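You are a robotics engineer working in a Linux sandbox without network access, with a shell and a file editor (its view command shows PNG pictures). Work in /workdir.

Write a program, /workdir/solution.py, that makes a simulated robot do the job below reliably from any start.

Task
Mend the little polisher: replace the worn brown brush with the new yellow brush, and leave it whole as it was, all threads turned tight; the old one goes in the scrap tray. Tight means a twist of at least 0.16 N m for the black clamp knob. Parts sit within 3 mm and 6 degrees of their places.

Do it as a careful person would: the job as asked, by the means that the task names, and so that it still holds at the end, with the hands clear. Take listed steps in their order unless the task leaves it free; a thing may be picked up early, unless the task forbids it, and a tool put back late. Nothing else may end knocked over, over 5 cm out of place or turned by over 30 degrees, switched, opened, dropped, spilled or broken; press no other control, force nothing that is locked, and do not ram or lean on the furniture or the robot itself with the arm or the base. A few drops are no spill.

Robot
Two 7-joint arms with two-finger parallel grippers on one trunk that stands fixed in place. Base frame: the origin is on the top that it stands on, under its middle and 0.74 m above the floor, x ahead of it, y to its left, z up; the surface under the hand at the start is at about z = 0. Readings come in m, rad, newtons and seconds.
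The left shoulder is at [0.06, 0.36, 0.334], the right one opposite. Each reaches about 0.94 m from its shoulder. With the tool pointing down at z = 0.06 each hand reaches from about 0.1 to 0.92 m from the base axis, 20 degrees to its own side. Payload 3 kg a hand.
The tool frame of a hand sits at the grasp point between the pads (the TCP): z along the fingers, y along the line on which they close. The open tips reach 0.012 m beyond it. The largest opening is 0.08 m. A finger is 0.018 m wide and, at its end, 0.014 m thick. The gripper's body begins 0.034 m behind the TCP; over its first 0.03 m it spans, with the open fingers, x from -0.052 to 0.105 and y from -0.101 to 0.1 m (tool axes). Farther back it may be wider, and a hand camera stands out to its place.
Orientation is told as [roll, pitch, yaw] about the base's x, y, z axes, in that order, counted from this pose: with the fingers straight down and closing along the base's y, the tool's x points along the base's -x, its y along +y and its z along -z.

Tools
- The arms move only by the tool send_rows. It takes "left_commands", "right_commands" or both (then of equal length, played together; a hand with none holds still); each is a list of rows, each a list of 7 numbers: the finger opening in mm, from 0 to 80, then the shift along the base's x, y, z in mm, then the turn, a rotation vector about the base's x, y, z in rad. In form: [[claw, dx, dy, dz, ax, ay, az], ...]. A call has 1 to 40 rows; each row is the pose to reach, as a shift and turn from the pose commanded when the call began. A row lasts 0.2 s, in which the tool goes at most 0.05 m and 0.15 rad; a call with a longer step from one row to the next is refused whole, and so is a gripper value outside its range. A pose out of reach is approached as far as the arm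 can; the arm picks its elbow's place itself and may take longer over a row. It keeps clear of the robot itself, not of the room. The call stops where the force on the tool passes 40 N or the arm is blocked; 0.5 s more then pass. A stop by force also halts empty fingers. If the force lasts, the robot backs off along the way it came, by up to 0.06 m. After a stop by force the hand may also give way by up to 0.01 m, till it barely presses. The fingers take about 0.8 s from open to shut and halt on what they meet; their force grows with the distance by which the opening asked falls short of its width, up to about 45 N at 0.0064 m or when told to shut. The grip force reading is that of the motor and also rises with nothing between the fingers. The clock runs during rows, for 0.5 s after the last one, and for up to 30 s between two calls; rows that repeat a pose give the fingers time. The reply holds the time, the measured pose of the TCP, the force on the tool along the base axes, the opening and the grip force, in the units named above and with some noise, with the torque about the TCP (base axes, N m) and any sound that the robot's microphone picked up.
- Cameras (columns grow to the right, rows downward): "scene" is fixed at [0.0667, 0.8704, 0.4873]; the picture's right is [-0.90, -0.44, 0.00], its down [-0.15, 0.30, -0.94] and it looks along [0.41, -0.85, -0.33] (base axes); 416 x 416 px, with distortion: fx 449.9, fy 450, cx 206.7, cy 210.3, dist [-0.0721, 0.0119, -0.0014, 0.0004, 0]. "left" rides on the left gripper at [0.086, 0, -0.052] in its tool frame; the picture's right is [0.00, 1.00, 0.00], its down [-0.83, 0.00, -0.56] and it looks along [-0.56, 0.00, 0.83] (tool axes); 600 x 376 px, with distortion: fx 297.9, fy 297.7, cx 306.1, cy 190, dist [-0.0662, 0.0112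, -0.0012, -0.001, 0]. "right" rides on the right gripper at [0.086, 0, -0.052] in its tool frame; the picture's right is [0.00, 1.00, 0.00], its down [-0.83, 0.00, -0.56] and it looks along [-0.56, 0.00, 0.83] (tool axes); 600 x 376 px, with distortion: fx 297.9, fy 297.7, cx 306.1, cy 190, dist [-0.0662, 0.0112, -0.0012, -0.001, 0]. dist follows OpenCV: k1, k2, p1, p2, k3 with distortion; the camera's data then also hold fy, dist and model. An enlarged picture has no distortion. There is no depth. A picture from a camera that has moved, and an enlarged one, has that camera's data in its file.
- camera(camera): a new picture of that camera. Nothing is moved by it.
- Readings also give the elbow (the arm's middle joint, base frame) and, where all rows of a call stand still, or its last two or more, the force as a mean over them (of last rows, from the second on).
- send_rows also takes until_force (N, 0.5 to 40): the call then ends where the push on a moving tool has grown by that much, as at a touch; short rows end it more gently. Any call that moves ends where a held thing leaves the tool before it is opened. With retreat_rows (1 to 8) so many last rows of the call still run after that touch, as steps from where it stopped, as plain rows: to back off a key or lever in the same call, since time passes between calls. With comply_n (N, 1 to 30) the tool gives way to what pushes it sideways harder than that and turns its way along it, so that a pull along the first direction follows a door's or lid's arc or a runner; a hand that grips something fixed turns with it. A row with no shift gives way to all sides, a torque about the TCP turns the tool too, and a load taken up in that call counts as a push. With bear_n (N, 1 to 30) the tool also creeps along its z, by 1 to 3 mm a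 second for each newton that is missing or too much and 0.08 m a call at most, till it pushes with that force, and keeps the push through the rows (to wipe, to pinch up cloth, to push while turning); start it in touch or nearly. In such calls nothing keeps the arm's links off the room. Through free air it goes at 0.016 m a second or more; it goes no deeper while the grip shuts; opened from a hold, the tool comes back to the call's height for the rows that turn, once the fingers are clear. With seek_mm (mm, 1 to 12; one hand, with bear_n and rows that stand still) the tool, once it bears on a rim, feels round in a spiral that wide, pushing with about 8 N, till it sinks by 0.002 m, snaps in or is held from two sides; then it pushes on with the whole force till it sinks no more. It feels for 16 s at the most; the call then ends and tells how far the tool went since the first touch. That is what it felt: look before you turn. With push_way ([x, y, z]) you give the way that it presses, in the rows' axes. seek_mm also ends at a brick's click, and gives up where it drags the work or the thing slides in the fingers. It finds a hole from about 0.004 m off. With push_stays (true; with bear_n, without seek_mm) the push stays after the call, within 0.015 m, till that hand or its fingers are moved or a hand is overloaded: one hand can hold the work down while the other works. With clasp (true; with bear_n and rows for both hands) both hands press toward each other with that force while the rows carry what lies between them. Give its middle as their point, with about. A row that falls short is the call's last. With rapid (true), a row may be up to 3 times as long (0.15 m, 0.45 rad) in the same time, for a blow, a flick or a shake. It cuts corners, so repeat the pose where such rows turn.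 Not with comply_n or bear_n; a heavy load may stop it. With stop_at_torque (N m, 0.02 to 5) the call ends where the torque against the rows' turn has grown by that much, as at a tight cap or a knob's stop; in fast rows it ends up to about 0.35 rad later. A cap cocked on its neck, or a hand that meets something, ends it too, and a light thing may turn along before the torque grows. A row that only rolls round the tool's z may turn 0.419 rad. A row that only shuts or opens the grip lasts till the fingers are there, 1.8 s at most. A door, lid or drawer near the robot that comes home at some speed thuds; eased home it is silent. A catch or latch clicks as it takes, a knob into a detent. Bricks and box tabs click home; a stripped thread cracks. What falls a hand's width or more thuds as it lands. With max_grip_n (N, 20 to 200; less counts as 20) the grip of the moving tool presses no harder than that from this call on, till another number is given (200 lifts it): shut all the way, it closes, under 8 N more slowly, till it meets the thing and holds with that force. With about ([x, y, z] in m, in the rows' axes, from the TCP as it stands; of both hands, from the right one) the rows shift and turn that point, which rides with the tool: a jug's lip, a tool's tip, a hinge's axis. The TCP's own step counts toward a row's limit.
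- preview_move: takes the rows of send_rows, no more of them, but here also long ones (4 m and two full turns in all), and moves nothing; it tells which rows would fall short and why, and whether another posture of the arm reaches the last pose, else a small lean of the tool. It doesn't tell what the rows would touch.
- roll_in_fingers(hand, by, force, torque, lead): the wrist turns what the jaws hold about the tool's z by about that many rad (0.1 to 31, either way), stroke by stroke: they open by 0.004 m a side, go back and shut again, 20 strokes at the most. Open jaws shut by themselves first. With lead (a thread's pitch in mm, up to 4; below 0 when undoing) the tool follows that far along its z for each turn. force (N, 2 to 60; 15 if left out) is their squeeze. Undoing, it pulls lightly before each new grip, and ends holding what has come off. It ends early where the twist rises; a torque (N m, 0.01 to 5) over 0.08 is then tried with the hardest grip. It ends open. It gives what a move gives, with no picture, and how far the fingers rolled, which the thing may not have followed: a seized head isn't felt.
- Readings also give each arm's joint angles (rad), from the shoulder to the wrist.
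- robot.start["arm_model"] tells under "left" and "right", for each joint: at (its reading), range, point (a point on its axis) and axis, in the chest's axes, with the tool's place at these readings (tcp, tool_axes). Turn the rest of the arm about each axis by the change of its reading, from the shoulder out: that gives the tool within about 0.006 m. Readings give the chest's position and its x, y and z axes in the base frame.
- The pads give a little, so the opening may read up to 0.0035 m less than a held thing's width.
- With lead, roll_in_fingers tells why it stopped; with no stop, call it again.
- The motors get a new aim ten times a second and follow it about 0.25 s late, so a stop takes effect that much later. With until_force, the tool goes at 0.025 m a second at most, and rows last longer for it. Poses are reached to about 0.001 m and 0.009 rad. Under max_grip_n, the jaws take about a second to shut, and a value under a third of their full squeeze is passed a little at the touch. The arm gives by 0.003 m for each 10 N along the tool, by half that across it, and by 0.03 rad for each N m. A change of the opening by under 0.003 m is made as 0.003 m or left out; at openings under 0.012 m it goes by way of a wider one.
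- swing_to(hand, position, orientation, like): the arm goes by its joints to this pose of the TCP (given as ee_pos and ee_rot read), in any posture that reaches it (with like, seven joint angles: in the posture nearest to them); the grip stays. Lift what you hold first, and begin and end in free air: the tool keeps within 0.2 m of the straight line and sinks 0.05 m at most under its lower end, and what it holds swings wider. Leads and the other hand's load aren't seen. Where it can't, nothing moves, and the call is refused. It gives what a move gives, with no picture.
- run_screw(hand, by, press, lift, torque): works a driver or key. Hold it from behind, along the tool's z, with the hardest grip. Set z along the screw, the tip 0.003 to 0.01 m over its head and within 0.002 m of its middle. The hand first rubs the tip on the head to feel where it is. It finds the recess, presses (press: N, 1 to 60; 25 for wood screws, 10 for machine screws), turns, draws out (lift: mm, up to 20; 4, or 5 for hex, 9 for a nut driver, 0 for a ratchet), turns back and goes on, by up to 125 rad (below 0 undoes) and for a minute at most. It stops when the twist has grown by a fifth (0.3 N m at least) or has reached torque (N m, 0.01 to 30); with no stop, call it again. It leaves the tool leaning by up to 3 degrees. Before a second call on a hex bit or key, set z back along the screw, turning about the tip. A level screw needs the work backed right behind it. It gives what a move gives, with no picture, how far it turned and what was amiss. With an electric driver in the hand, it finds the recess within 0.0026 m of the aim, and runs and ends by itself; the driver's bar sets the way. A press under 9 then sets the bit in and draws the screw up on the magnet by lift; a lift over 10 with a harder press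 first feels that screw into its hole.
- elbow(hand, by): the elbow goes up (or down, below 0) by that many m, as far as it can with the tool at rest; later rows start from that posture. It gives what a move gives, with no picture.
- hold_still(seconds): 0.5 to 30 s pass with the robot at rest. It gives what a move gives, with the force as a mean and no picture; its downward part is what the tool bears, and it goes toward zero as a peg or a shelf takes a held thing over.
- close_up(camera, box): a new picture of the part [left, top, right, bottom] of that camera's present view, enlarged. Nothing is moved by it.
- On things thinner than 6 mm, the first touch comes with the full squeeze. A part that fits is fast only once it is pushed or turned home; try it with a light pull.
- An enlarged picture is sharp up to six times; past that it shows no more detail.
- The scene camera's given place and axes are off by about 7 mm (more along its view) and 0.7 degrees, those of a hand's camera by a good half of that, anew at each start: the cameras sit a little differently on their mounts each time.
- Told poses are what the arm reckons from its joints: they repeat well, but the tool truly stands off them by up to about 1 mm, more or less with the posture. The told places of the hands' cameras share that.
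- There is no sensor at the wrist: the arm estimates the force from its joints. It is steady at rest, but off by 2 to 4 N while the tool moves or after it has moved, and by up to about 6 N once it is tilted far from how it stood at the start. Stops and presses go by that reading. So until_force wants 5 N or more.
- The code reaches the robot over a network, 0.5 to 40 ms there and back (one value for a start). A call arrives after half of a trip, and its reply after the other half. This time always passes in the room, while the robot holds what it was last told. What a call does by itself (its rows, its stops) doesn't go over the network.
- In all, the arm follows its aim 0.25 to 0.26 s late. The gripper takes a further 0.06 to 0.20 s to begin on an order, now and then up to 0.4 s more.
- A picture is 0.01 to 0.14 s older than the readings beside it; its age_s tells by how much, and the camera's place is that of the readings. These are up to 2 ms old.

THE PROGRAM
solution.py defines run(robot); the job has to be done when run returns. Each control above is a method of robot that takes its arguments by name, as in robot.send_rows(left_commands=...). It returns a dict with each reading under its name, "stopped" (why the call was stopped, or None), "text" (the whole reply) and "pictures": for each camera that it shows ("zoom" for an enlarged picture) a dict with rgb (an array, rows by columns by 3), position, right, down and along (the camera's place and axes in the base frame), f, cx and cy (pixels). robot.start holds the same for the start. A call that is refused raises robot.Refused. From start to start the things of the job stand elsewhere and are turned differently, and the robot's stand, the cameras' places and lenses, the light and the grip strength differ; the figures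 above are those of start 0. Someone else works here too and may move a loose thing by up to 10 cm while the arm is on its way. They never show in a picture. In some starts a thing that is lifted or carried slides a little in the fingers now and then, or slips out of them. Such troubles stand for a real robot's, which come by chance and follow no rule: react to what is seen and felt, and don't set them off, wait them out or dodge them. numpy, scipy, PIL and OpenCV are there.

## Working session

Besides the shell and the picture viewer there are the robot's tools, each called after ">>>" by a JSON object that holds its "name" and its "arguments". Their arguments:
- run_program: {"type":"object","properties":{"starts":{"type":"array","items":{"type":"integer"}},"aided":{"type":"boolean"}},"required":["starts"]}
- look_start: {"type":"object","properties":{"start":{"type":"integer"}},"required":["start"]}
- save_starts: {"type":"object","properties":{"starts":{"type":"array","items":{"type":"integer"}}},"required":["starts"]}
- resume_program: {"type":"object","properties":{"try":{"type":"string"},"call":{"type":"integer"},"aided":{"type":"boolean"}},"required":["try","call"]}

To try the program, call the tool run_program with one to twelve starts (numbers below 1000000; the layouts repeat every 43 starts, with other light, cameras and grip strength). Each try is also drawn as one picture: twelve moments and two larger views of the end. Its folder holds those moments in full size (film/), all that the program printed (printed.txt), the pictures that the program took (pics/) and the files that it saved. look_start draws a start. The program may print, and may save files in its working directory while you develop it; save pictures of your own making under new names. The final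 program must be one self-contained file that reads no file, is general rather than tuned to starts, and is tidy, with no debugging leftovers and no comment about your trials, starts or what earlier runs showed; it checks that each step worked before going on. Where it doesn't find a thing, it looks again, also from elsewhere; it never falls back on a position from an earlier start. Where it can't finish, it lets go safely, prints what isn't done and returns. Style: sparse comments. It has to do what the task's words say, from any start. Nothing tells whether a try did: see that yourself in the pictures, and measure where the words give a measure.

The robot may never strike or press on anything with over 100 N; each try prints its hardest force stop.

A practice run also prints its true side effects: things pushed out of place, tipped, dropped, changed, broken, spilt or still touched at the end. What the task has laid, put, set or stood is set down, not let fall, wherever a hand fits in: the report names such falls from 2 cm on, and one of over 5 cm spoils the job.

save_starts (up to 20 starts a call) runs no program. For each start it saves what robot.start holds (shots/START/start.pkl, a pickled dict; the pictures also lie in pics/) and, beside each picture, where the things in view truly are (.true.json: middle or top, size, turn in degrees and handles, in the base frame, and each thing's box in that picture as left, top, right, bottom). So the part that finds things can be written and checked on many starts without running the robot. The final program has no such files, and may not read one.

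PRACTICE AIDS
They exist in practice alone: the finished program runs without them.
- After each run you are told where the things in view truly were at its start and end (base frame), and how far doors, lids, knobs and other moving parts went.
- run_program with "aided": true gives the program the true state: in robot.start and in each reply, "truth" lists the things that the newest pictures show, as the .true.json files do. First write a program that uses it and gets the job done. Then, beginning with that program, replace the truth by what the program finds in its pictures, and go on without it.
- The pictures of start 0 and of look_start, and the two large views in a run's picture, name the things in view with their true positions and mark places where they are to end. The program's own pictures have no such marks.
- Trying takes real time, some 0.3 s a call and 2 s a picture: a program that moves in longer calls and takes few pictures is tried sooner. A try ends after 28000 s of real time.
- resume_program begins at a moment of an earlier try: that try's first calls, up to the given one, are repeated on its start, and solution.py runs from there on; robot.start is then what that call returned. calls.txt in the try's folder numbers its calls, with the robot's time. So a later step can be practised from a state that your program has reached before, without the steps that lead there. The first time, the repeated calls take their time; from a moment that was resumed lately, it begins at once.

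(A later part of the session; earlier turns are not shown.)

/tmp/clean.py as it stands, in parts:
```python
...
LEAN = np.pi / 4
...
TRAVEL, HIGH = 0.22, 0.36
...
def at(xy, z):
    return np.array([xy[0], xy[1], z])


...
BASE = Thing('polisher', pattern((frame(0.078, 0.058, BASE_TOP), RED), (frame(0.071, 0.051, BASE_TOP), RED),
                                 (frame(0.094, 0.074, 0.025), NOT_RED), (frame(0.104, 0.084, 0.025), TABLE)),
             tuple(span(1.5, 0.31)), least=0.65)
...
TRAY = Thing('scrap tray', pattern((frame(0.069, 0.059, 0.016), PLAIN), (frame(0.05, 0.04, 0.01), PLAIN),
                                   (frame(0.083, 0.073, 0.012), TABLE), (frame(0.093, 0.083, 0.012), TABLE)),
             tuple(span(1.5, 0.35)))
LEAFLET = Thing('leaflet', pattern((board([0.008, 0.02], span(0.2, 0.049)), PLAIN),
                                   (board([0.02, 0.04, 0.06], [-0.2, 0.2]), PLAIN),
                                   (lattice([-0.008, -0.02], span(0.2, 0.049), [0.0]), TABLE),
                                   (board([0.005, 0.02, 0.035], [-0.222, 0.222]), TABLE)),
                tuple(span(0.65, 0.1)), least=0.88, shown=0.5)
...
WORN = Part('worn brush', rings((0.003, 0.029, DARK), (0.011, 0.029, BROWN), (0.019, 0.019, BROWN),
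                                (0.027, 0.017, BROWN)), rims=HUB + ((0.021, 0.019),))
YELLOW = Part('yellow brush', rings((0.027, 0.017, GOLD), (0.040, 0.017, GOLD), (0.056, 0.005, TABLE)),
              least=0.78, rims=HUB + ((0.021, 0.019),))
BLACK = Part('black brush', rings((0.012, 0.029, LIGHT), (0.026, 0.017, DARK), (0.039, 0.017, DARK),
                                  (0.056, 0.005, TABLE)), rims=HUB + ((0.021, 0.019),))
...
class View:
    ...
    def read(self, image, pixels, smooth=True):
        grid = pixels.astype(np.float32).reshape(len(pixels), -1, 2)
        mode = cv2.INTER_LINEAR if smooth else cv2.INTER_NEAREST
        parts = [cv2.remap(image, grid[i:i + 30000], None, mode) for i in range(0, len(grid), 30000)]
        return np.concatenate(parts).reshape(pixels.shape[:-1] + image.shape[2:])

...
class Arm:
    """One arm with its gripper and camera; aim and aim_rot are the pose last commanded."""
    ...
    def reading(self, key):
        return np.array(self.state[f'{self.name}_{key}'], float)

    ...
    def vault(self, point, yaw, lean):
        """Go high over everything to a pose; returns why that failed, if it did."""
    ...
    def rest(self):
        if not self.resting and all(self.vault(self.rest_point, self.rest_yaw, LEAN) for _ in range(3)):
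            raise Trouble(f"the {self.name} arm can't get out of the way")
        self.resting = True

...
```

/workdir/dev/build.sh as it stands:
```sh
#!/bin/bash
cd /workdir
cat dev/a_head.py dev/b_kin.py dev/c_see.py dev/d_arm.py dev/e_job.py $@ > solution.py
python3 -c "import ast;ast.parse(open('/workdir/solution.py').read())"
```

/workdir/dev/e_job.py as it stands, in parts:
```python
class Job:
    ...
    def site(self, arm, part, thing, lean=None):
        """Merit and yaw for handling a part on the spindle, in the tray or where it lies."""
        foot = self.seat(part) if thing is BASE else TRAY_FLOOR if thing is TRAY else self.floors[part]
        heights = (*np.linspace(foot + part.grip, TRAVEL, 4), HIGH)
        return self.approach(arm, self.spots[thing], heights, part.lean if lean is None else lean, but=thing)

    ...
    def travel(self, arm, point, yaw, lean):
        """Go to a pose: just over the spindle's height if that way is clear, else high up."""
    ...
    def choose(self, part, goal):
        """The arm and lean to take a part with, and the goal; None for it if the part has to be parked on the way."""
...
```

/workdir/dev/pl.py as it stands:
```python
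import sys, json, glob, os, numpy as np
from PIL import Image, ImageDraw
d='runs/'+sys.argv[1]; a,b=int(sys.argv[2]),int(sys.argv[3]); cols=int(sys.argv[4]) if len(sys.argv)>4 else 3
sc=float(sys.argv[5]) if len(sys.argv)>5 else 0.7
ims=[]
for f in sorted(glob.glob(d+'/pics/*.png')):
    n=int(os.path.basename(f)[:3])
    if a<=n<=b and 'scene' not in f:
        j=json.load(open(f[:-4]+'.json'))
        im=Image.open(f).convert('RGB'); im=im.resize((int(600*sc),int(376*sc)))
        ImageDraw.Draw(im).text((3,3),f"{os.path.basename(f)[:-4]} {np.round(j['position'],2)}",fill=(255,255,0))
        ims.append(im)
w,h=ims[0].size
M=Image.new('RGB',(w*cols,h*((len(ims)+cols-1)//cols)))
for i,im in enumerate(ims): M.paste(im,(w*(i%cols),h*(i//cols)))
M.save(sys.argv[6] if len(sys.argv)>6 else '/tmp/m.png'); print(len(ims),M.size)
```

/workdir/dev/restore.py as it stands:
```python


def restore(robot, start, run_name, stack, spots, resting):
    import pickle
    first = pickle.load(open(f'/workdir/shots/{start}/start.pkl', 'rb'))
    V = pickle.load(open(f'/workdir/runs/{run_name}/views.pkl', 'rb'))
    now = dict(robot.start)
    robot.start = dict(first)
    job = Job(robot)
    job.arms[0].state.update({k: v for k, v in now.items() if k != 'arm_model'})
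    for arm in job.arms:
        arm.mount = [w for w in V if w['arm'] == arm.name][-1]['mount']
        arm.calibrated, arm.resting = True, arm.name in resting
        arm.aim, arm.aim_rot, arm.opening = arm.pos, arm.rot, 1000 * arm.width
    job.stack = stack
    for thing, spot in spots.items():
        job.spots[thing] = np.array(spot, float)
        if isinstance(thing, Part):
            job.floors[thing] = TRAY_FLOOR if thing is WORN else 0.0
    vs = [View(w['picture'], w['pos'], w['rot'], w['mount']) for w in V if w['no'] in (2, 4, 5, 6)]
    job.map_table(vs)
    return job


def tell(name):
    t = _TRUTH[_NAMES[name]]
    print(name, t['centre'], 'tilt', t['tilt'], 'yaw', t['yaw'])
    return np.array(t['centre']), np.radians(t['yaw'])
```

>>> {"name": "run_program", "arguments": {"starts": [30137,30122,30103,30120,30101,30123,30105,30109,30115,30127,30131,30139], "aided": false}}

```text
start 30137: the program ran to its end; ended at 779 s after 433 calls; force stops 0; side effects: none; picture: runs/075_start30137/film.png
truly, at the start (base frame, m): little polisher middle [0.213, -0.215, 0.085], turned -146.0 degrees; new yellow brush middle [0.104, -0.509, 0.015], turned 71.0 degrees; black shine brush middle [0.213, -0.215, 0.102], turned -146.0 degrees; cream buffing wheel middle [0.213, -0.215, 0.131], turned -146.0 degrees; steel flange middle [0.213, -0.215, 0.152], turned -146.0 degrees; black clamp knob middle [0.213, -0.215, 0.169], turned -146.0 degrees; worn brown brush middle [0.213, -0.215, 0.061], turned -146.0 degrees; scrap tray top [0.16, 0.035, 0.004], turned -90.0 degrees; polisher leaflet middle [0.486, -0.246, 0.133], turned -89.0 degrees
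truly, at the end (base frame, m): little polisher middle [0.213, -0.215, 0.085], turned -146.0 degrees; new yellow brush middle [0.212, -0.215, 0.061], turned -174.0 degrees; black shine brush middle [0.213, -0.214, 0.102], turned -156.0 degrees; cream buffing wheel middle [0.212, -0.214, 0.131], turned -136.0 degrees; steel flange middle [0.212, -0.215, 0.152], turned -157.0 degrees; black clamp knob middle [0.213, -0.215, 0.169], turned 151.0 degrees; worn brown brush middle [0.155, 0.036, 0.019], turned 133.0 degrees; scrap tray top [0.157, 0.037, 0.004], turned -90.0 degrees
The yellow brush has slipped from the fingers.
The polisher is mended.

start 30122: the program ran to its end; ended at 790 s after 427 calls; force stops 0; side effects: none; picture: runs/075_start30122/film.png
truly, at the start (base frame, m): little polisher middle [0.222, -0.203, 0.085], turned -140.0 degrees; new yellow brush middle [0.194, -0.482, 0.015], turned 140.0 degrees; black shine brush middle [0.222, -0.203, 0.102], turned -140.0 degrees; cream buffing wheel middle [0.222, -0.203, 0.131], turned -140.0 degrees; steel flange middle [0.222, -0.203, 0.152], turned -140.0 degrees; black clamp knob middle [0.222, -0.203, 0.169], turned -140.0 degrees; worn brown brush middle [0.222, -0.203, 0.061], turned -140.0 degrees; polisher leaflet middle [0.611, -0.216, 0.133], turned -80.0 degrees
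truly, at the end (base frame, m): little polisher middle [0.222, -0.203, 0.085], turned -140.0 degrees; new yellow brush middle [0.222, -0.203, 0.061], turned -134.0 degrees; black shine brush middle [0.222, -0.203, 0.102], turned -40.0 degrees; cream buffing wheel middle [0.222, -0.203, 0.131], turned -120.0 degrees; steel flange middle [0.222, -0.203, 0.152], turned 97.0 degrees; black clamp knob middle [0.222, -0.203, 0.169], turned 145.0 degrees; worn brown brush middle [0.257, 0.039, 0.019], turned 120.0 degrees
The polisher is mended.

start 30103: the program ran to its end; ended at 805 s after 443 calls; force stops 1, the hardest at 40 N; side effects: none; picture: runs/075_start30103/film.png
truly, at the start (base frame, m): little polisher middle [0.142, -0.166, 0.085], turned -115.0 degrees; new yellow brush middle [0.356, -0.241, 0.015], turned 16.0 degrees; black shine brush middle [0.142, -0.166, 0.102], turned -115.0 degrees; cream buffing wheel middle [0.142, -0.166, 0.131], turned -115.0 degrees; steel flange middle [0.142, -0.166, 0.152], turned -115.0 degrees; black clamp knob middle [0.142, -0.166, 0.169], turned -115.0 degrees; worn brown brush middle [0.142, -0.166, 0.061], turned -115.0 degrees; scrap tray top [0.26, 0.035, 0.004], turned -90.0 degrees; polisher leaflet middle [0.585, -0.09, 0.133], turned -104.0 degrees
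truly, at the end (base frame, m): little polisher middle [0.142, -0.166, 0.085], turned -115.0 degrees; new yellow brush middle [0.142, -0.166, 0.061], turned -13.0 degrees; black shine brush middle [0.142, -0.166, 0.102], turned 31.0 degrees; cream buffing wheel middle [0.142, -0.166, 0.131], turned -54.0 degrees; steel flange middle [0.142, -0.166, 0.152], turned -91.0 degrees; black clamp knob middle [0.142, -0.166, 0.169], turned 3.0 degrees
The polisher is mended.

start 30120: the program ran to its end; ended at 725 s after 409 calls; force stops 0; side effects: none; picture: runs/075_start30120/film.png
truly, at the start (base frame, m): little polisher middle [0.145, -0.157, 0.085], turned -103.0 degrees; new yellow brush middle [0.285, -0.359, 0.015], turned 146.0 degrees; black shine brush middle [0.145, -0.157, 0.102], turned -103.0 degrees; cream buffing wheel middle [0.145, -0.157, 0.131], turned -103.0 degrees; steel flange middle [0.145, -0.157, 0.152], turned -103.0 degrees; black clamp knob middle [0.145, -0.157, 0.169], turned -103.0 degrees; worn brown brush middle [0.145, -0.157, 0.061], turned -103.0 degrees; scrap tray top [0.21, 0.085, 0.004], turned -90.0 degrees; polisher leaflet middle [0.517, -0.095, 0.133], turned -91.0 degrees; shoelace box middle [0.65, -0.63, 0.05], turned -97.0 degrees
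truly, at the end (base frame, m): little polisher middle [0.145, -0.157, 0.085], turned -103.0 degrees; new yellow brush middle [0.146, -0.157, 0.061], turned 121.0 degrees; black shine brush middle [0.146, -0.156, 0.102], turned -93.0 degrees; cream buffing wheel middle [0.146, -0.156, 0.131], turned -100.0 degrees; steel flange middle [0.146, -0.157, 0.152], turned -103.0 degrees; black clamp knob middle [0.145, -0.157, 0.169], turned 180.0 degrees; worn brown brush middle [0.208, 0.087, 0.019], turned 173.0 degrees; scrap tray top [0.21, 0.085, 0.004], turned -90.0 degrees
The polisher is mended.

start 30101: the program ran to its end; ended at 786 s after 435 calls; force stops 0; side effects: none; picture: runs/075_start30101/film.png
truly, at the start (base frame, m): little polisher middle [0.204, -0.173, 0.085], turned -75.0 degrees; new yellow brush middle [0.362, -0.414, 0.015], turned 19.0 degrees; black shine brush middle [0.204, -0.173, 0.102], turned -75.0 degrees; cream buffing wheel middle [0.204, -0.173, 0.131], turned -75.0 degrees; steel flange middle [0.204, -0.173, 0.152], turned -75.0 degrees; black clamp knob middle [0.204, -0.173, 0.169], turned -75.0 degrees; worn brown brush middle [0.204, -0.173, 0.061], turned -75.0 degrees; scrap tray top [0.26, 0.135, 0.004], turned -90.0 degrees; polisher leaflet middle [0.605, -0.138, 0.133], turned -99.0 degrees
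truly, at the end (base frame, m): little polisher middle [0.204, -0.173, 0.085], turned -75.0 degrees; new yellow brush middle [0.204, -0.174, 0.061], turned 107.0 degrees; black shine brush middle [0.204, -0.173, 0.102], turned -56.0 degrees; cream buffing wheel middle [0.204, -0.173, 0.131], turned -69.0 degrees; steel flange middle [0.204, -0.173, 0.152], turned -61.0 degrees; black clamp knob middle [0.204, -0.173, 0.169], turned -149.0 degrees; worn brown brush middle [0.255, 0.135, 0.019], turned -160.0 degrees; scrap tray top [0.26, 0.135, 0.004], turned -90.0 degrees
The polisher is mended.

start 30123: the program ran to its end; ended at 806 s after 406 calls; force stops 0; side effects: none; picture: runs/075_start30123/film.png
truly, at the start (base frame, m): little polisher middle [0.262, -0.227, 0.085], turned -88.0 degrees; new yellow brush middle [0.364, -0.415, 0.015], turned 17.0 degrees; black shine brush middle [0.262, -0.227, 0.102], turned -88.0 degrees; cream buffing wheel middle [0.262, -0.227, 0.131], turned -88.0 degrees; steel flange middle [0.262, -0.227, 0.152], turned -88.0 degrees; black clamp knob middle [0.262, -0.227, 0.169], turned -88.0 degrees; worn brown brush middle [0.262, -0.227, 0.061], turned -88.0 degrees; scrap tray top [0.26, 0.035, 0.004], turned -90.0 degrees; polisher leaflet middle [0.615, -0.163, 0.133], turned -92.0 degrees; scrap tray middle [0.26, 0.035, 0.011], turned -90.0 degrees
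truly, at the end (base frame, m): little polisher middle [0.262, -0.227, 0.085], turned -88.0 degrees; new yellow brush middle [0.262, -0.226, 0.061], turned 85.0 degrees; black shine brush middle [0.262, -0.226, 0.102], turned -5.0 degrees; cream buffing wheel middle [0.262, -0.226, 0.131], turned -88.0 degrees; steel flange middle [0.262, -0.226, 0.152], turned -122.0 degrees; black clamp knob middle [0.262, -0.227, 0.169], turned -146.0 degrees; worn brown brush middle [0.256, 0.036, 0.019], turned 156.0 degrees; scrap tray top [0.26, 0.035, 0.004], turned -90.0 degrees
The polisher is mended.

start 30105: the program ran to its end; ended at 843 s after 380 calls; force stops 0; side effects: none; picture: runs/075_start30105/film.png
truly, at the start (base frame, m): little polisher middle [0.314, 0.006, 0.085], turned -45.0 degrees; new yellow brush middle [0.132, -0.118, 0.015], turned 20.0 degrees; black shine brush middle [0.314, 0.006, 0.102], turned -45.0 degrees; cream buffing wheel middle [0.314, 0.006, 0.131], turned -45.0 degrees; steel flange middle [0.314, 0.006, 0.152], turned -45.0 degrees; black clamp knob middle [0.314, 0.006, 0.169], turned -45.0 degrees; worn brown brush middle [0.314, 0.006, 0.061], turned -45.0 degrees; scrap tray top [0.26, 0.235, 0.004], turned -90.0 degrees; polisher leaflet middle [0.629, 0.063, 0.133], turned -82.0 degrees
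truly, at the end (base frame, m): little polisher middle [0.314, 0.006, 0.085], turned -45.0 degrees; new yellow brush middle [0.314, 0.007, 0.061], turned 38.0 degrees; cream buffing wheel middle [0.314, 0.006, 0.131], turned -154.0 degrees; steel flange middle [0.314, 0.006, 0.152], turned -135.0 degrees; black clamp knob middle [0.314, 0.006, 0.169], turned -11.0 degrees; worn brown brush middle [0.255, 0.238, 0.019], turned 133.0 degrees; scrap tray top [0.26, 0.235, 0.004], turned -90.0 degrees
The polisher is mended.

start 30109: the program ran to its end; ended at 742 s after 388 calls; force stops 0; side effects: none; picture: runs/075_start30109/film.png
truly, at the start (base frame, m): little polisher middle [0.33, -0.022, 0.085], turned -156.0 degrees; new yellow brush middle [0.281, -0.275, 0.015], turned 156.0 degrees; black shine brush middle [0.33, -0.022, 0.102], turned -156.0 degrees; cream buffing wheel middle [0.33, -0.022, 0.131], turned -156.0 degrees; steel flange middle [0.33, -0.022, 0.152], turned -156.0 degrees; black clamp knob middle [0.33, -0.022, 0.169], turned -156.0 degrees; worn brown brush middle [0.33, -0.022, 0.061], turned -156.0 degrees; scrap tray top [0.26, 0.235, 0.004], turned -90.0 degrees; waterproofing spray can middle [0.71, 0.53, 0.095], turned -90.0 degrees; polisher leaflet middle [0.602, 0.05, 0.133], turned -86.0 degrees
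truly, at the end (base frame, m): little polisher middle [0.33, -0.022, 0.085], turned -156.0 degrees; new yellow brush middle [0.33, -0.022, 0.061], turned 142.0 degrees; black shine brush middle [0.33, -0.022, 0.102], turned -148.0 degrees; cream buffing wheel middle [0.33, -0.022, 0.131], turned -156.0 degrees; steel flange middle [0.33, -0.022, 0.152], turned -150.0 degrees; black clamp knob middle [0.33, -0.022, 0.169], turned 140.0 degrees; worn brown brush middle [0.256, 0.237, 0.019], turned 146.0 degrees; scrap tray top [0.26, 0.235, 0.004], turned -90.0 degrees
The polisher is mended.

start 30115: the program ran to its end; ended at 794 s after 428 calls; force stops 0; side effects: none; picture: runs/075_start30115/film.png
truly, at the start (base frame, m): little polisher middle [0.332, 0.001, 0.085], turned -84.0 degrees; new yellow brush middle [0.112, -0.144, 0.015], turned 176.0 degrees; black shine brush middle [0.332, 0.001, 0.102], turned -84.0 degrees; cream buffing wheel middle [0.332, 0.001, 0.131], turned -84.0 degrees; steel flange middle [0.332, 0.001, 0.152], turned -84.0 degrees; black clamp knob middle [0.332, 0.001, 0.169], turned -84.0 degrees; worn brown brush middle [0.332, 0.001, 0.061], turned -84.0 degrees; scrap tray top [0.26, 0.235, 0.004], turned -90.0 degrees; waterproofing spray can middle [0.71, 0.53, 0.095], turned -90.0 degrees; polisher leaflet middle [0.575, 0.082, 0.133], turned -105.0 degrees; leather grease tin middle [0.69, 0.42, 0.018], turned -60.0 degrees; shoelace box middle [0.7, -0.48, 0.05], turned -97.0 degrees
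truly, at the end (base frame, m): little polisher middle [0.332, 0.001, 0.085], turned -84.0 degrees; new yellow brush middle [0.332, 0.0, 0.061], turned -149.0 degrees; black shine brush middle [0.332, 0.001, 0.102], turned -54.0 degrees; cream buffing wheel middle [0.332, 0.0, 0.131], turned 131.0 degrees; steel flange middle [0.332, 0.001, 0.152], turned -80.0 degrees; black clamp knob middle [0.332, 0.001, 0.169], turned -147.0 degrees; worn brown brush middle [0.258, 0.238, 0.019], turned 93.0 degrees; scrap tray top [0.26, 0.235, 0.004], turned -90.0 degrees
The polisher is mended.

start 30127: the program ran to its end; ended at 779 s after 450 calls; force stops 0; side effects: none; picture: runs/075_start30127/film.png
truly, at the start (base frame, m): little polisher middle [0.292, -0.065, 0.085], turned -138.0 degrees; new yellow brush middle [0.281, -0.296, 0.015], turned -28.0 degrees; black shine brush middle [0.292, -0.065, 0.102], turned -138.0 degrees; cream buffing wheel middle [0.292, -0.065, 0.131], turned -138.0 degrees; steel flange middle [0.292, -0.065, 0.152], turned -138.0 degrees; black clamp knob middle [0.292, -0.065, 0.169], turned -138.0 degrees; worn brown brush middle [0.292, -0.065, 0.061], turned -138.0 degrees; scrap tray top [0.26, 0.235, 0.004], turned -90.0 degrees; polisher leaflet middle [0.574, 0.081, 0.133], turned -109.0 degrees; leather grease tin middle [0.69, 0.42, 0.018], turned -60.0 degrees; waterproofing spray can middle [0.71, 0.53, 0.095], turned -90.0 degrees; shoelace box middle [0.7, -0.48, 0.05], turned -97.0 degrees
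truly, at the end (base frame, m): little polisher middle [0.292, -0.065, 0.085], turned -138.0 degrees; new yellow brush middle [0.292, -0.065, 0.061], turned -73.0 degrees; black shine brush middle [0.292, -0.065, 0.102], turned -145.0 degrees; cream buffing wheel middle [0.292, -0.065, 0.131], turned -134.0 degrees; steel flange middle [0.292, -0.065, 0.152], turned -138.0 degrees; black clamp knob middle [0.292, -0.065, 0.169], turned 168.0 degrees; worn brown brush middle [0.256, 0.236, 0.019], turned 156.0 degrees
The flange has slipped from the fingers.
The polisher is mended.

start 30131: the program ran to its end; ended at 839 s after 440 calls; force stops 0; side effects: none; picture: runs/075_start30131/film.png
truly, at the start (base frame, m): little polisher middle [0.281, -0.153, 0.085], turned 177.0 degrees; new yellow brush middle [0.343, -0.318, 0.015], turned 166.0 degrees; black shine brush middle [0.281, -0.153, 0.102], turned 177.0 degrees; cream buffing wheel middle [0.281, -0.153, 0.131], turned 177.0 degrees; steel flange middle [0.281, -0.153, 0.152], turned 177.0 degrees; black clamp knob middle [0.281, -0.153, 0.169], turned 177.0 degrees; worn brown brush middle [0.281, -0.153, 0.061], turned 177.0 degrees; scrap tray top [0.26, 0.135, 0.004], turned -90.0 degrees; polisher leaflet middle [0.589, -0.189, 0.133], turned -72.0 degrees
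truly, at the end (base frame, m): little polisher middle [0.281, -0.153, 0.085], turned 176.0 degrees; new yellow brush middle [0.28, -0.153, 0.061], turned -137.0 degrees; black shine brush middle [0.281, -0.153, 0.102], turned -155.0 degrees; cream buffing wheel middle [0.281, -0.153, 0.131], turned -135.0 degrees; steel flange middle [0.281, -0.153, 0.152], turned 165.0 degrees; black clamp knob middle [0.281, -0.153, 0.169], turned -14.0 degrees
The worn brush has slipped from the fingers.
The yellow brush has slipped from the fingers.
The polisher is mended.

start 30139: the program ran to its end; ended at 806 s after 390 calls; force stops 0; side effects: none; picture: runs/075_start30139/film.png
truly, at the start (base frame, m): little polisher middle [0.316, 0.022, 0.085], turned -44.0 degrees; new yellow brush middle [0.329, -0.221, 0.015], turned 66.0 degrees; black shine brush middle [0.316, 0.022, 0.102], turned -44.0 degrees; cream buffing wheel middle [0.316, 0.022, 0.131], turned -44.0 degrees; steel flange middle [0.316, 0.022, 0.152], turned -44.0 degrees; black clamp knob middle [0.316, 0.022, 0.169], turned -44.0 degrees; worn brown brush middle [0.316, 0.022, 0.061], turned -44.0 degrees; scrap tray top [0.26, 0.235, 0.004], turned -90.0 degrees; polisher leaflet middle [0.553, -0.057, 0.133], turned -91.0 degrees; waterproofing spray can middle [0.71, 0.53, 0.095], turned -90.0 degrees; leather grease tin middle [0.69, 0.42, 0.018], turned -60.0 degrees
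truly, at the end (base frame, m): little polisher middle [0.316, 0.022, 0.085], turned -45.0 degrees; new yellow brush middle [0.316, 0.022, 0.061], turned -9.0 degrees; black shine brush middle [0.316, 0.022, 0.102], turned -34.0 degrees; cream buffing wheel middle [0.316, 0.022, 0.131], turned -41.0 degrees; steel flange middle [0.316, 0.022, 0.152], turned -54.0 degrees; black clamp knob middle [0.316, 0.022, 0.169], turned -119.0 degrees; worn brown brush middle [0.255, 0.239, 0.019], turned -46.0 degrees; scrap tray top [0.258, 0.235, 0.004], turned -91.0 degrees
The flange has slipped from the fingers.
The polisher is mended.
```

```bash
cd /workdir; mkdir -p dev/bak7; cp dev/[a-e]_*.py dev/bak7/; cp solution.py dev/good_075.py; cat dev/check.py | head -30; python3 dev/check.py 075 "{30103:(0.142,-0.166,0.26,0.035),30131:(0.281,-0.153,0.26,0.135),30105:(0.314,0.006,0.26,0.235),30137:(0.213,-0.215,0.157,0.037)}"; awk '{printf "%s:%s%s ", $1,$2,($4=="send_rows"?"":"["$4"]")} END{print ""}' runs/075_start30103/calls.txt | fold -w 220; cat runs/075_start30103/printed.txt
```

```text
import sys,glob,json,cv2,numpy as np
run=sys.argv[1]; spec=eval(sys.argv[2])
def crop(d,p,size,last=3):
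    best=None
    for f in sorted(glob.glob(d+'/pics/*.json')):
        c=json.load(open(f)); v=np.array(p)-c['position']; z=v@c['along']
        if z<0.08: continue
        u=c['cx']+c['f']*(v@c['right'])/z; w=c['cy']+c['f']*(v@c['down'])/z; h=int(size*c['f']/z)
        if 0.6*h<u<600-0.6*h and 0.6*h<w<376-0.6*h and not (150<u<460 and w>200): best=(f,int(u),int(w),h)
    if not best: return np.zeros((210,210,3),np.uint8)
    f,u,w,h=best; im=np.pad(cv2.imread(f[:-4]+'png'),((400,400),(400,400),(0,0)))[w+400-h:w+400+h,u+400-h:u+400+h]
    im=cv2.resize(im,(210,210),interpolation=cv2.INTER_CUBIC); cv2.putText(im,d.split('start')[1]+' #'+f.split('/')[-1][:3],(2,14),0,0.5,(0,255,255),1); return im
ims=[]
for s,(bx,by,tx,ty) in spec.items():
    d=f'/workdir/runs/{run}_start{s}'
    ims+=[crop(d,[tx,ty,0.01],0.11),crop(d,[bx,by,0.1],0.09)]
while len(ims)%6: ims.append(ims[0]*0)
cv2.imwrite('/tmp/m.png',np.vstack([np.hstack(ims[i:i+6]) for i in range(0,len(ims),6)]))
1:1.2 2:1.9 3:6.0[swing_to] 4:6.9 5:7.8 6:8.6 7:10.7[swing_to] 8:11.6 9:11.6[camera] 10:11.8[camera] 11:11.8[camera] 12:12.1[camera] 13:15.5[swing_to] 14:15.5[camera] 15:16.2 16:19.6[swing_to] 17:20.6 18:24.0[swing_to] 1
9:24.0[camera] 20:24.7 21:28.1[swing_to] 22:29.0 23:36.5 24:39.2 25:39.3[camera] 26:40.4 27:40.5[camera] 28:42.0 29:42.0[camera] 30:43.5 31:43.6[camera] 32:45.4 33:47.1[elbow] 34:51.5[swing_to] 35:52.4 36:57.3 37:62.2 38
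:65.0 39:65.0[camera] 40:66.2 41:66.2[camera] 42:67.7 43:67.7[camera] 44:69.3 45:69.3[camera] 46:70.3 47:72.0[swing_to] 48:73.0 49:74.1 50:75.5 51:75.5[camera] 52:81.2 53:83.2 54:85.6 55:86.7 56:87.4 57:88.9 58:90.0 59:9
2.2 60:93.3 61:94.0 62:96.1 63:97.5 64:99.6 65:100.7 66:101.4 67:103.5 68:104.8 69:107.0 70:108.1 71:108.8 72:110.9 73:112.2 74:114.3 75:115.5 76:116.2 77:118.3 78:119.6 79:121.8 80:122.9 81:123.6 82:125.7 83:127.0 84:12
9.2 85:130.3 86:131.1 87:133.2 88:134.3 89:136.4 90:137.7 91:138.4 92:140.6 93:141.9 94:144.0 95:145.1 96:145.8 97:148.0 98:149.3 99:151.4 100:152.5 101:153.2 102:155.3 103:156.5 104:158.6 105:159.7 106:160.4 107:162.5 1
08:163.8 109:166.0 110:167.1 111:167.8 112:169.9 113:171.2 114:173.3 115:174.5 116:175.2 117:177.3 118:178.4 119:180.3 120:181.5 121:183.0 122:205.2[roll_in_fingers] 123:206.1 124:206.9 125:211.9 126:213.7 127:215.8 128:
216.9 129:218.0 130:219.2 131:221.1 132:221.1[camera] 133:225.7 134:225.7[camera] 135:226.9 136:229.7 137:231.0 138:232.8 139:238.1 140:239.6 141:241.3 142:242.7 143:243.7 144:245.0 145:246.2 146:248.1 147:248.1[camera] 
148:252.8 149:252.8[camera] 150:254.0 151:257.3 152:258.6 153:261.6 154:266.9 155:268.5 156:270.2 157:271.7 158:272.7 159:273.8 160:274.9 161:276.7 162:276.8[camera] 163:281.4 164:281.4[camera] 165:282.6 166:287.1 167:28
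8.4 168:292.6 169:297.9 170:302.9 171:303.8 172:305.5 173:307.6 174:308.6 175:309.8 176:310.9 177:312.6 178:312.6[camera] 179:317.6 180:321.5 181:321.6[camera] 182:322.7 183:328.4 184:329.7 185:334.4 186:338.5 187:340.2 
188:342.4 189:343.5 190:344.6 191:345.7 192:347.6 193:347.6[camera] 194:350.1 195:350.1[camera] 196:351.4 197:357.5 198:358.8 199:364.7 200:364.7[camera] 201:369.9 202:369.9[camera] 203:373.5 204:375.2 205:377.2 206:378.
2 207:379.5 208:380.6 209:382.4 210:382.4[camera] 211:387.0 212:387.7 213:388.4 214:390.1 215:391.0[elbow] 216:394.9[swing_to] 217:397.2 218:398.0 219:402.7[swing_to] 220:403.6 221:404.9 222:409.9 223:414.9 224:416.4 225
:416.4[camera] 226:418.3 227:418.3[camera] 228:419.2 229:421.3 230:422.6 231:423.9 232:424.0[camera] 233:428.5 234:428.5[camera] 235:431.1 236:431.1[camera] 237:433.3 238:438.8 239:440.3 240:441.3 241:442.4 242:447.4 243
:452.0 244:452.0[camera] 245:454.0 246:454.0[camera] 247:454.7 248:456.9 249:458.2 250:459.5 251:459.5[camera] 252:464.5 253:465.6 254:465.6[camera] 255:467.1 256:467.1[camera] 257:469.2 258:473.5 259:475.0 260:476.0 261
:477.3 262:481.8 263:485.8 264:485.8[camera] 265:487.7 266:487.7[camera] 267:488.6 268:490.7 269:492.0 270:493.3 271:493.4[camera] 272:497.9 273:498.0[camera] 274:500.0 275:500.0[camera] 276:502.1 277:506.0 278:507.5 279
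:508.4 280:509.6 281:512.9 282:518.0 283:520.3 284:520.3[camera] 285:522.2 286:522.2[camera] 287:523.1 288:525.2 289:526.5 290:527.8 291:527.9[camera] 292:529.6[elbow] 293:534.5 294:537.6 295:537.7[camera] 296:539.7 297:
539.8[camera] 298:541.9 299:544.6 300:546.2 301:547.2 302:548.5 303:550.7 304:555.7 305:557.8 306:557.8[camera] 307:559.8 308:559.8[camera] 309:560.6 310:562.8 311:563.7 312:565.0 313:565.1[camera] 314:570.1 315:573.2 31
6:573.2[camera] 317:575.2 318:575.2[camera] 319:577.3 320:578.9 321:579.8 322:580.8 323:581.5 324:582.2 325:583.3 326:584.3 327:585.0 328:585.7 329:586.7 330:587.7 331:588.4 332:589.1 333:590.1 334:591.0 335:591.7 336:59
3.5 337:594.8 338:596.6 339:601.8[swing_to] 340:602.7 341:607.7 342:612.6 343:614.5 344:614.5[camera] 345:616.5 346:616.5[camera] 347:617.4 348:619.5 349:620.9 350:622.2 351:622.2[camera] 352:626.4 353:626.5[camera] 354:
628.1 355:630.0 356:630.9 357:631.9 358:634.0 359:635.1 360:636.0 361:636.9 362:638.4 363:639.5 364:640.4 365:641.3 366:643.1 367:644.1 368:645.2 369:646.3 370:647.0 371:648.6 372:649.7 373:651.8 374:653.4 375:654.1 376:
656.2 377:657.3 378:659.4 379:661.0 380:661.7 381:663.8 382:664.9 383:667.0 384:668.3 385:669.1 386:671.2 387:672.3 388:674.8 389:676.4 390:677.1 391:679.2 392:680.3 393:682.4 394:684.0 395:684.7 396:686.8 397:688.3 398:
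690.4 399:692.0 400:692.7 401:694.8 402:696.1 403:699.4 404:701.0 405:701.7 406:703.8 407:705.1 408:707.2 409:708.8 410:709.5 411:711.6 412:712.9 413:715.1 414:716.6 415:717.3 416:719.4 417:720.5 418:722.7 419:723.8 420:
724.5 421:726.6 422:727.9 423:729.7 424:730.8 425:732.1 426:771.0[roll_in_fingers] 427:771.9 428:773.2 429:774.0 430:788.4[roll_in_fingers] 431:789.3 432:790.2 433:791.1 434:792.8 435:795.2 436:796.3 437:797.0 438:798.5 
439:800.0 440:804.0[swing_to] 441:804.9 
The polisher is mended.
```

View /tmp/m.png

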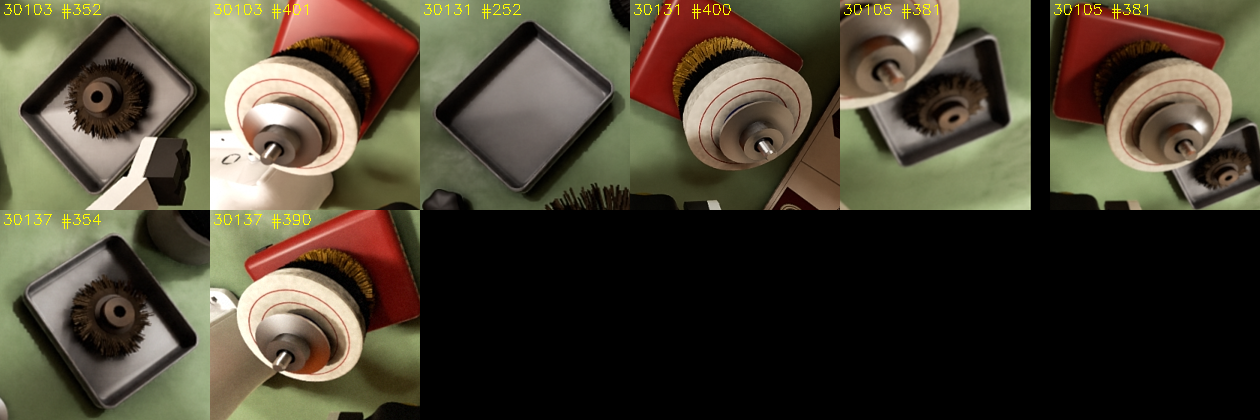

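View /workdir/runs/075_start30103/film.png

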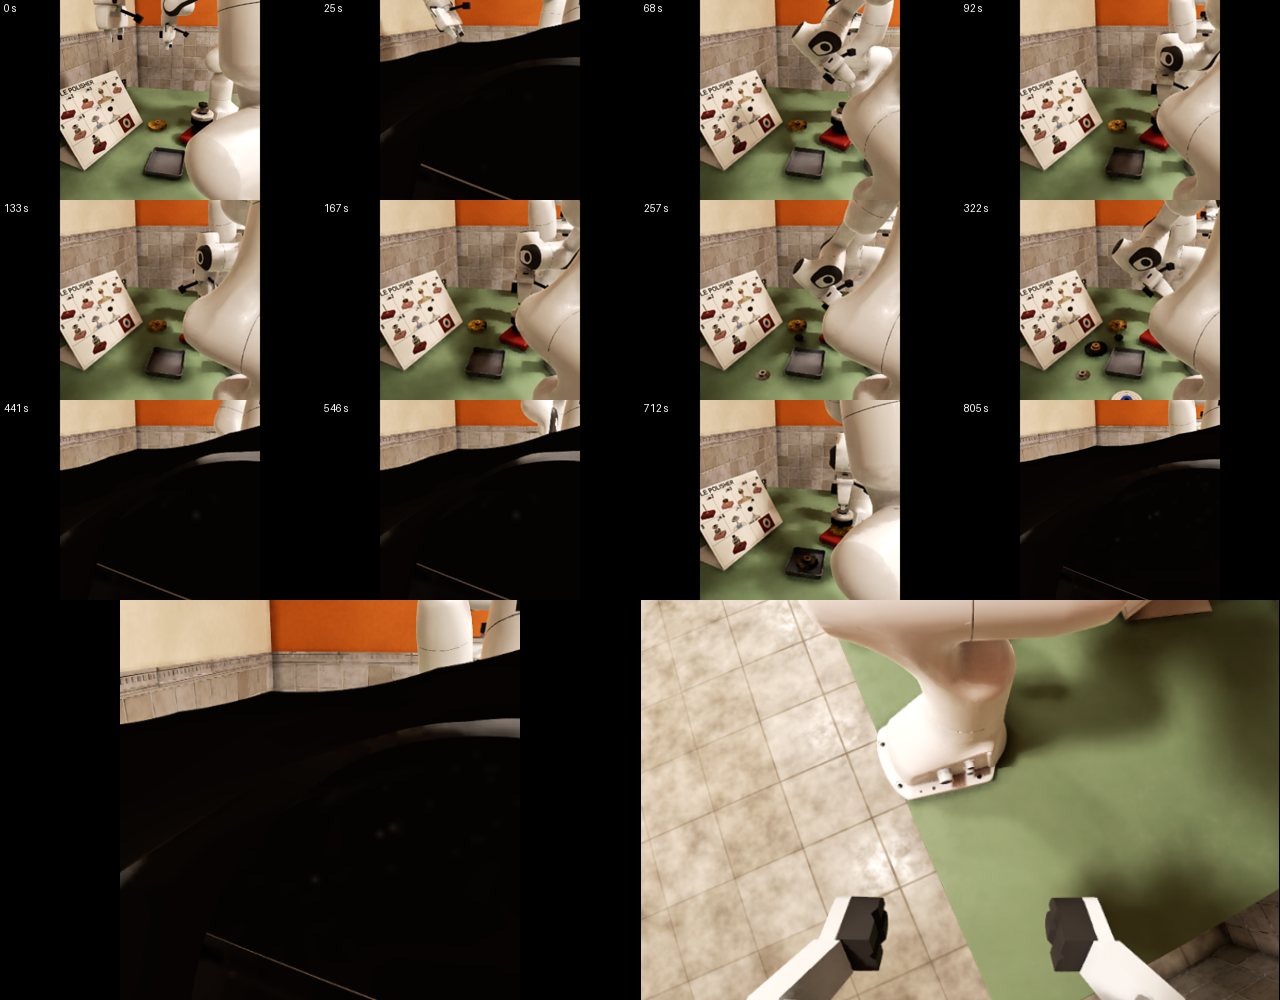

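```bash
cd /workdir; python3 dev/pl.py 075_start30131 253 300 4 0.6; cat > /tmp/x2.py <<'EOF'


def _run(robot):
    job = restore(robot, 3, '069_start21537', [], {BASE: (0.142, -0.166, 1.13), TRAY: (0.26, 0.035, 1.56),
        LEAFLET: (0.49, -0.067, -0.24), WORN: (0.26, 0.035, 0)}, ('right',))
    arm = job.arms[0]
    out = open('out.txt', 'w')
    def say(*a):
        print(*a, file=out, flush=True)
    for a in job.arms:
        say(a.name, a.pos, a.yaw, a.lean, a.reading('joint angles'), a.reading('elbow'))
    call = Arm.call
    def loud(self, tool, **o):
        r = call(self, tool, **o)
        say(r.get('time_s'), tool, np.round(self.pos, 4), round(self.yaw, 2), 'F', self.reading('wrist_force'), 'q', self.reading('joint angles'), 'elbow', self.reading('elbow'), r.get('stopped'), r.get('sound'), [l for l in r.get('text', '').split('\n') if 'reach' in l])
        return r
    Arm.call = loud
    arm.rest()
EOF
dev/build.sh dev/debug.py dev/restore.py /tmp/x2.py
```

```text
10 (1440, 675)
```

View /tmp/m.png

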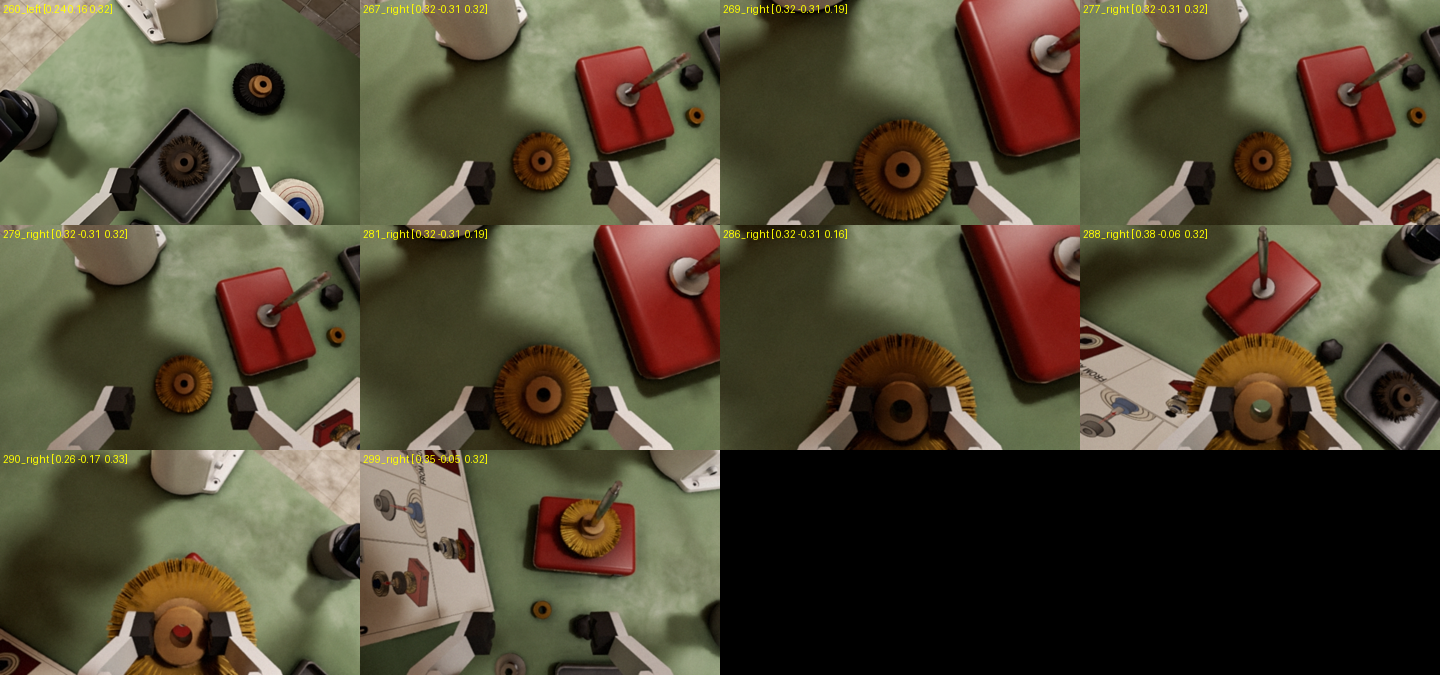

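>>> {"name": "resume_program", "arguments": {"try": "075_start30103", "call": 210, "aided": true}}

```text
start 30103: the program ran to its end; ended at 389 s after 3 calls; force stops 0; side effects: none; picture: runs/076_start30103/film.png
truly, at the start (base frame, m): little polisher middle [0.142, -0.166, 0.085], turned -115.0 degrees; new yellow brush middle [0.356, -0.241, 0.015], turned 16.0 degrees; black shine brush middle [0.142, -0.166, 0.102], turned -115.0 degrees; cream buffing wheel middle [0.142, -0.166, 0.131], turned -115.0 degrees; steel flange middle [0.142, -0.166, 0.152], turned -115.0 degrees; black clamp knob middle [0.142, -0.166, 0.169], turned -115.0 degrees; worn brown brush middle [0.142, -0.166, 0.061], turned -115.0 degrees; scrap tray top [0.26, 0.035, 0.004], turned -90.0 degrees; polisher leaflet middle [0.585, -0.09, 0.133], turned -104.0 degrees
truly, at the end (base frame, m): little polisher middle [0.142, -0.166, 0.085], turned -115.0 degrees; new yellow brush middle [0.356, -0.241, 0.015], turned 16.0 degrees; black shine brush middle [0.399, -0.026, 0.015], turned 77.0 degrees; cream buffing wheel middle [0.225, 0.223, 0.015], turned -178.0 degrees; steel flange middle [0.399, 0.125, 0.007], turned 151.0 degrees; worn brown brush middle [0.257, 0.037, 0.019], turned 157.0 degrees; scrap tray top [0.26, 0.035, 0.004], turned -90.0 degrees
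calls 3 pics 0 time 388.6 cpu 1
```

```bash
cd /workdir; cp dev/good_075.py solution.py; cat runs/076_start30103/out.txt | cut -c1-420
```

```text
left [0.2569 0.0379 0.2196] -1.0241183555050413 0.7840033781352237 [-0.972 -0.37   1.948  2.183  0.222  1.623 -0.25 ] [0.043  0.199  0.6179]
right [-0.0402 -0.5781  0.4195] -2.002 0.7869999999999999 [-1.927 -0.464 -0.063  2.311 -0.009  2.08   0.03 ] [ 0.0791 -0.2941  0.6529]
384.0 send_rows [0.2572 0.0382 0.3603] -1.02 F [-0.2 -2.7  1.1] q [-0.768  0.079  1.819  2.011 -0.04   1.932  0.061] elbow [0.1191 0.3061 0.651 ] None None []
387.6 swing_to [0.1239 0.5909 0.4197] -1.02 F [-0.3  0.2  1.7] q [-1.339 -0.468  0.033  2.313  0.003  2.079 -0.017] elbow [0.0471 0.292  0.653 ] None None []
388.6 send_rows [0.1242 0.5909 0.4197] 1.3 F [-0.4  0.6  1.9] q [-1.339 -0.469  0.033  2.314  0.003  2.079 -0.017] elbow [0.0471 0.292  0.653 ] None None []
```

```bash
cd /workdir; python3 - <<'EOF'
s=open('/tmp/x2.py').read()
s=s.replace("WORN: (0.26, 0.035, 0)}","WORN: (0.26, 0.035, 0), YELLOW: (0.356, -0.241, 0), BLACK: (0.399, -0.026, 0)}")
s=s.replace("    arm.rest()\n","""    job.arms[1].rest_yaw = -2.0
    for a in job.arms:
        say(a.name, job.site(a, YELLOW, YELLOW), job.site(a, YELLOW, BASE))
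    a, lean, _ = job.choose(YELLOW, BASE)
    say(a.name, lean)
    try:
        job.travel(arm, at(job.spots[YELLOW], TRAVEL), job.site(arm, YELLOW, YELLOW, lean)[1], lean)
    except Again:
        say('Again')
""")
open('/tmp/x2.py','w').write(s)
EOF
dev/build.sh dev/debug.py dev/restore.py /tmp/x2.py
```

```text
(no output)
```

>>> {"name": "resume_program", "arguments": {"try": "075_start30103", "call": 210, "aided": true}}

```text
start 30103: the program ran to its end; ended at 389 s after 2 calls; force stops 0; side effects: none; picture: runs/077_start30103/film.png
truly, at the start (base frame, m): little polisher middle [0.142, -0.166, 0.085], turned -115.0 degrees; new yellow brush middle [0.356, -0.241, 0.015], turned 16.0 degrees; black shine brush middle [0.142, -0.166, 0.102], turned -115.0 degrees; cream buffing wheel middle [0.142, -0.166, 0.131], turned -115.0 degrees; steel flange middle [0.142, -0.166, 0.152], turned -115.0 degrees; black clamp knob middle [0.142, -0.166, 0.169], turned -115.0 degrees; worn brown brush middle [0.142, -0.166, 0.061], turned -115.0 degrees; scrap tray top [0.26, 0.035, 0.004], turned -90.0 degrees; polisher leaflet middle [0.585, -0.09, 0.133], turned -104.0 degrees
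truly, at the end (base frame, m): little polisher middle [0.142, -0.166, 0.085], turned -115.0 degrees; new yellow brush middle [0.356, -0.241, 0.015], turned 16.0 degrees; brass spacer middle [0.276, -0.175, 0.006], turned -145.0 degrees; black shine brush middle [0.399, -0.026, 0.015], turned 77.0 degrees; cream buffing wheel middle [0.225, 0.223, 0.015], turned -178.0 degrees; steel flange middle [0.399, 0.125, 0.007], turned 151.0 degrees; black clamp knob middle [0.325, -0.126, 0.01], turned 41.0 degrees; worn brown brush middle [0.257, 0.037, 0.019], turned 157.0 degrees; scrap tray top [0.26, 0.035, 0.004], turned -90.0 degrees; polisher leaflet middle [0.585, -0.09, 0.133], turned -104.0 degrees; scrap tray middle [0.26, 0.035, 0.011], turned -90.0 degrees
calls 2 pics 0 time 389.5 cpu 1
```

```bash
cd /workdir; cp dev/good_075.py solution.py; cat runs/077_start30103/out.txt | cut -c1-480
```

```text
left [0.2568 0.0379 0.2196] -1.0251183555050414 0.7840033781352238 [-0.972 -0.37   1.948  2.183  0.222  1.623 -0.25 ] [0.0429 0.1991 0.6181]
right [-0.0399 -0.578   0.4194] -2.002 0.7869999999999999 [-1.927 -0.464 -0.063  2.311 -0.009  2.08   0.03 ] [ 0.079  -0.2938  0.653 ]
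left (np.float64(0.8529596835441208), np.float64(-3.0632246261997658)) (np.float64(1.636900399833291), np.float64(0.533695725034236))
right (np.float64(0.7988794782320652), np.float64(1.732660416978156)) (np.float64(0.6336029485373651), np.float64(1.1715140553439143))
left 0.7853981633974483
387.5 send_rows [ 0.3458 -0.2055  0.2199] -1.03 F [-1.6  0.   2. ] q [-1.101 -0.614  2.271  1.88  -0.424  0.911 -1.269] elbow [0.0141 0.1301 0.5619] None None []
389.5 send_rows [ 0.356  -0.2413  0.2201] -2.81 F [-0.6 -0.9 -0.3] q [-1.145 -0.628  2.29   1.876 -0.494  0.705 -1.412] elbow [0.0219 0.125  0.5581] None None []
```

```bash
cd /workdir; python3 - <<'EOF'
s=open('/tmp/x2.py').read()
s=s.replace("    call = Arm.call\n","    say(arm.state['text'])\n    say(arm.state.get('stopped'))\n    robot.camera(camera='scene')\n    call = Arm.call\n")
s=s[:s.index("    for a in job.arms:\n        say(a.name, job.site")]+"""    say(arm.vault(at(job.spots[YELLOW], TRAVEL), -3.06, LEAN))
    arm.rest()
"""
open('/tmp/x2.py','w').write(s)
EOF
dev/build.sh dev/debug.py dev/restore.py /tmp/x2.py
```

```text
(no output)
```

>>> {"name": "resume_program", "arguments": {"try": "075_start30103", "call": 211, "aided": true}}

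```text
start 30103: the program ran to its end; ended at 404 s after 12 calls; force stops 0; side effects: none; picture: runs/078_start30103/film.png
truly, at the start (base frame, m): little polisher middle [0.142, -0.166, 0.085], turned -115.0 degrees; new yellow brush middle [0.356, -0.241, 0.015], turned 16.0 degrees; black shine brush middle [0.142, -0.166, 0.102], turned -115.0 degrees; cream buffing wheel middle [0.142, -0.166, 0.131], turned -115.0 degrees; steel flange middle [0.142, -0.166, 0.152], turned -115.0 degrees; black clamp knob middle [0.142, -0.166, 0.169], turned -115.0 degrees; worn brown brush middle [0.142, -0.166, 0.061], turned -115.0 degrees; scrap tray top [0.26, 0.035, 0.004], turned -90.0 degrees; polisher leaflet middle [0.585, -0.09, 0.133], turned -104.0 degrees
truly, at the end (base frame, m): little polisher middle [0.142, -0.166, 0.085], turned -115.0 degrees; new yellow brush middle [0.356, -0.241, 0.015], turned 16.0 degrees; black shine brush middle [0.399, -0.026, 0.015], turned 77.0 degrees; cream buffing wheel middle [0.225, 0.223, 0.015], turned -178.0 degrees; steel flange middle [0.399, 0.125, 0.007], turned 151.0 degrees; worn brown brush middle [0.257, 0.037, 0.019], turned 157.0 degrees; scrap tray top [0.26, 0.035, 0.004], turned -90.0 degrees
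calls 11 pics 0 time 403.7 cpu 1
```

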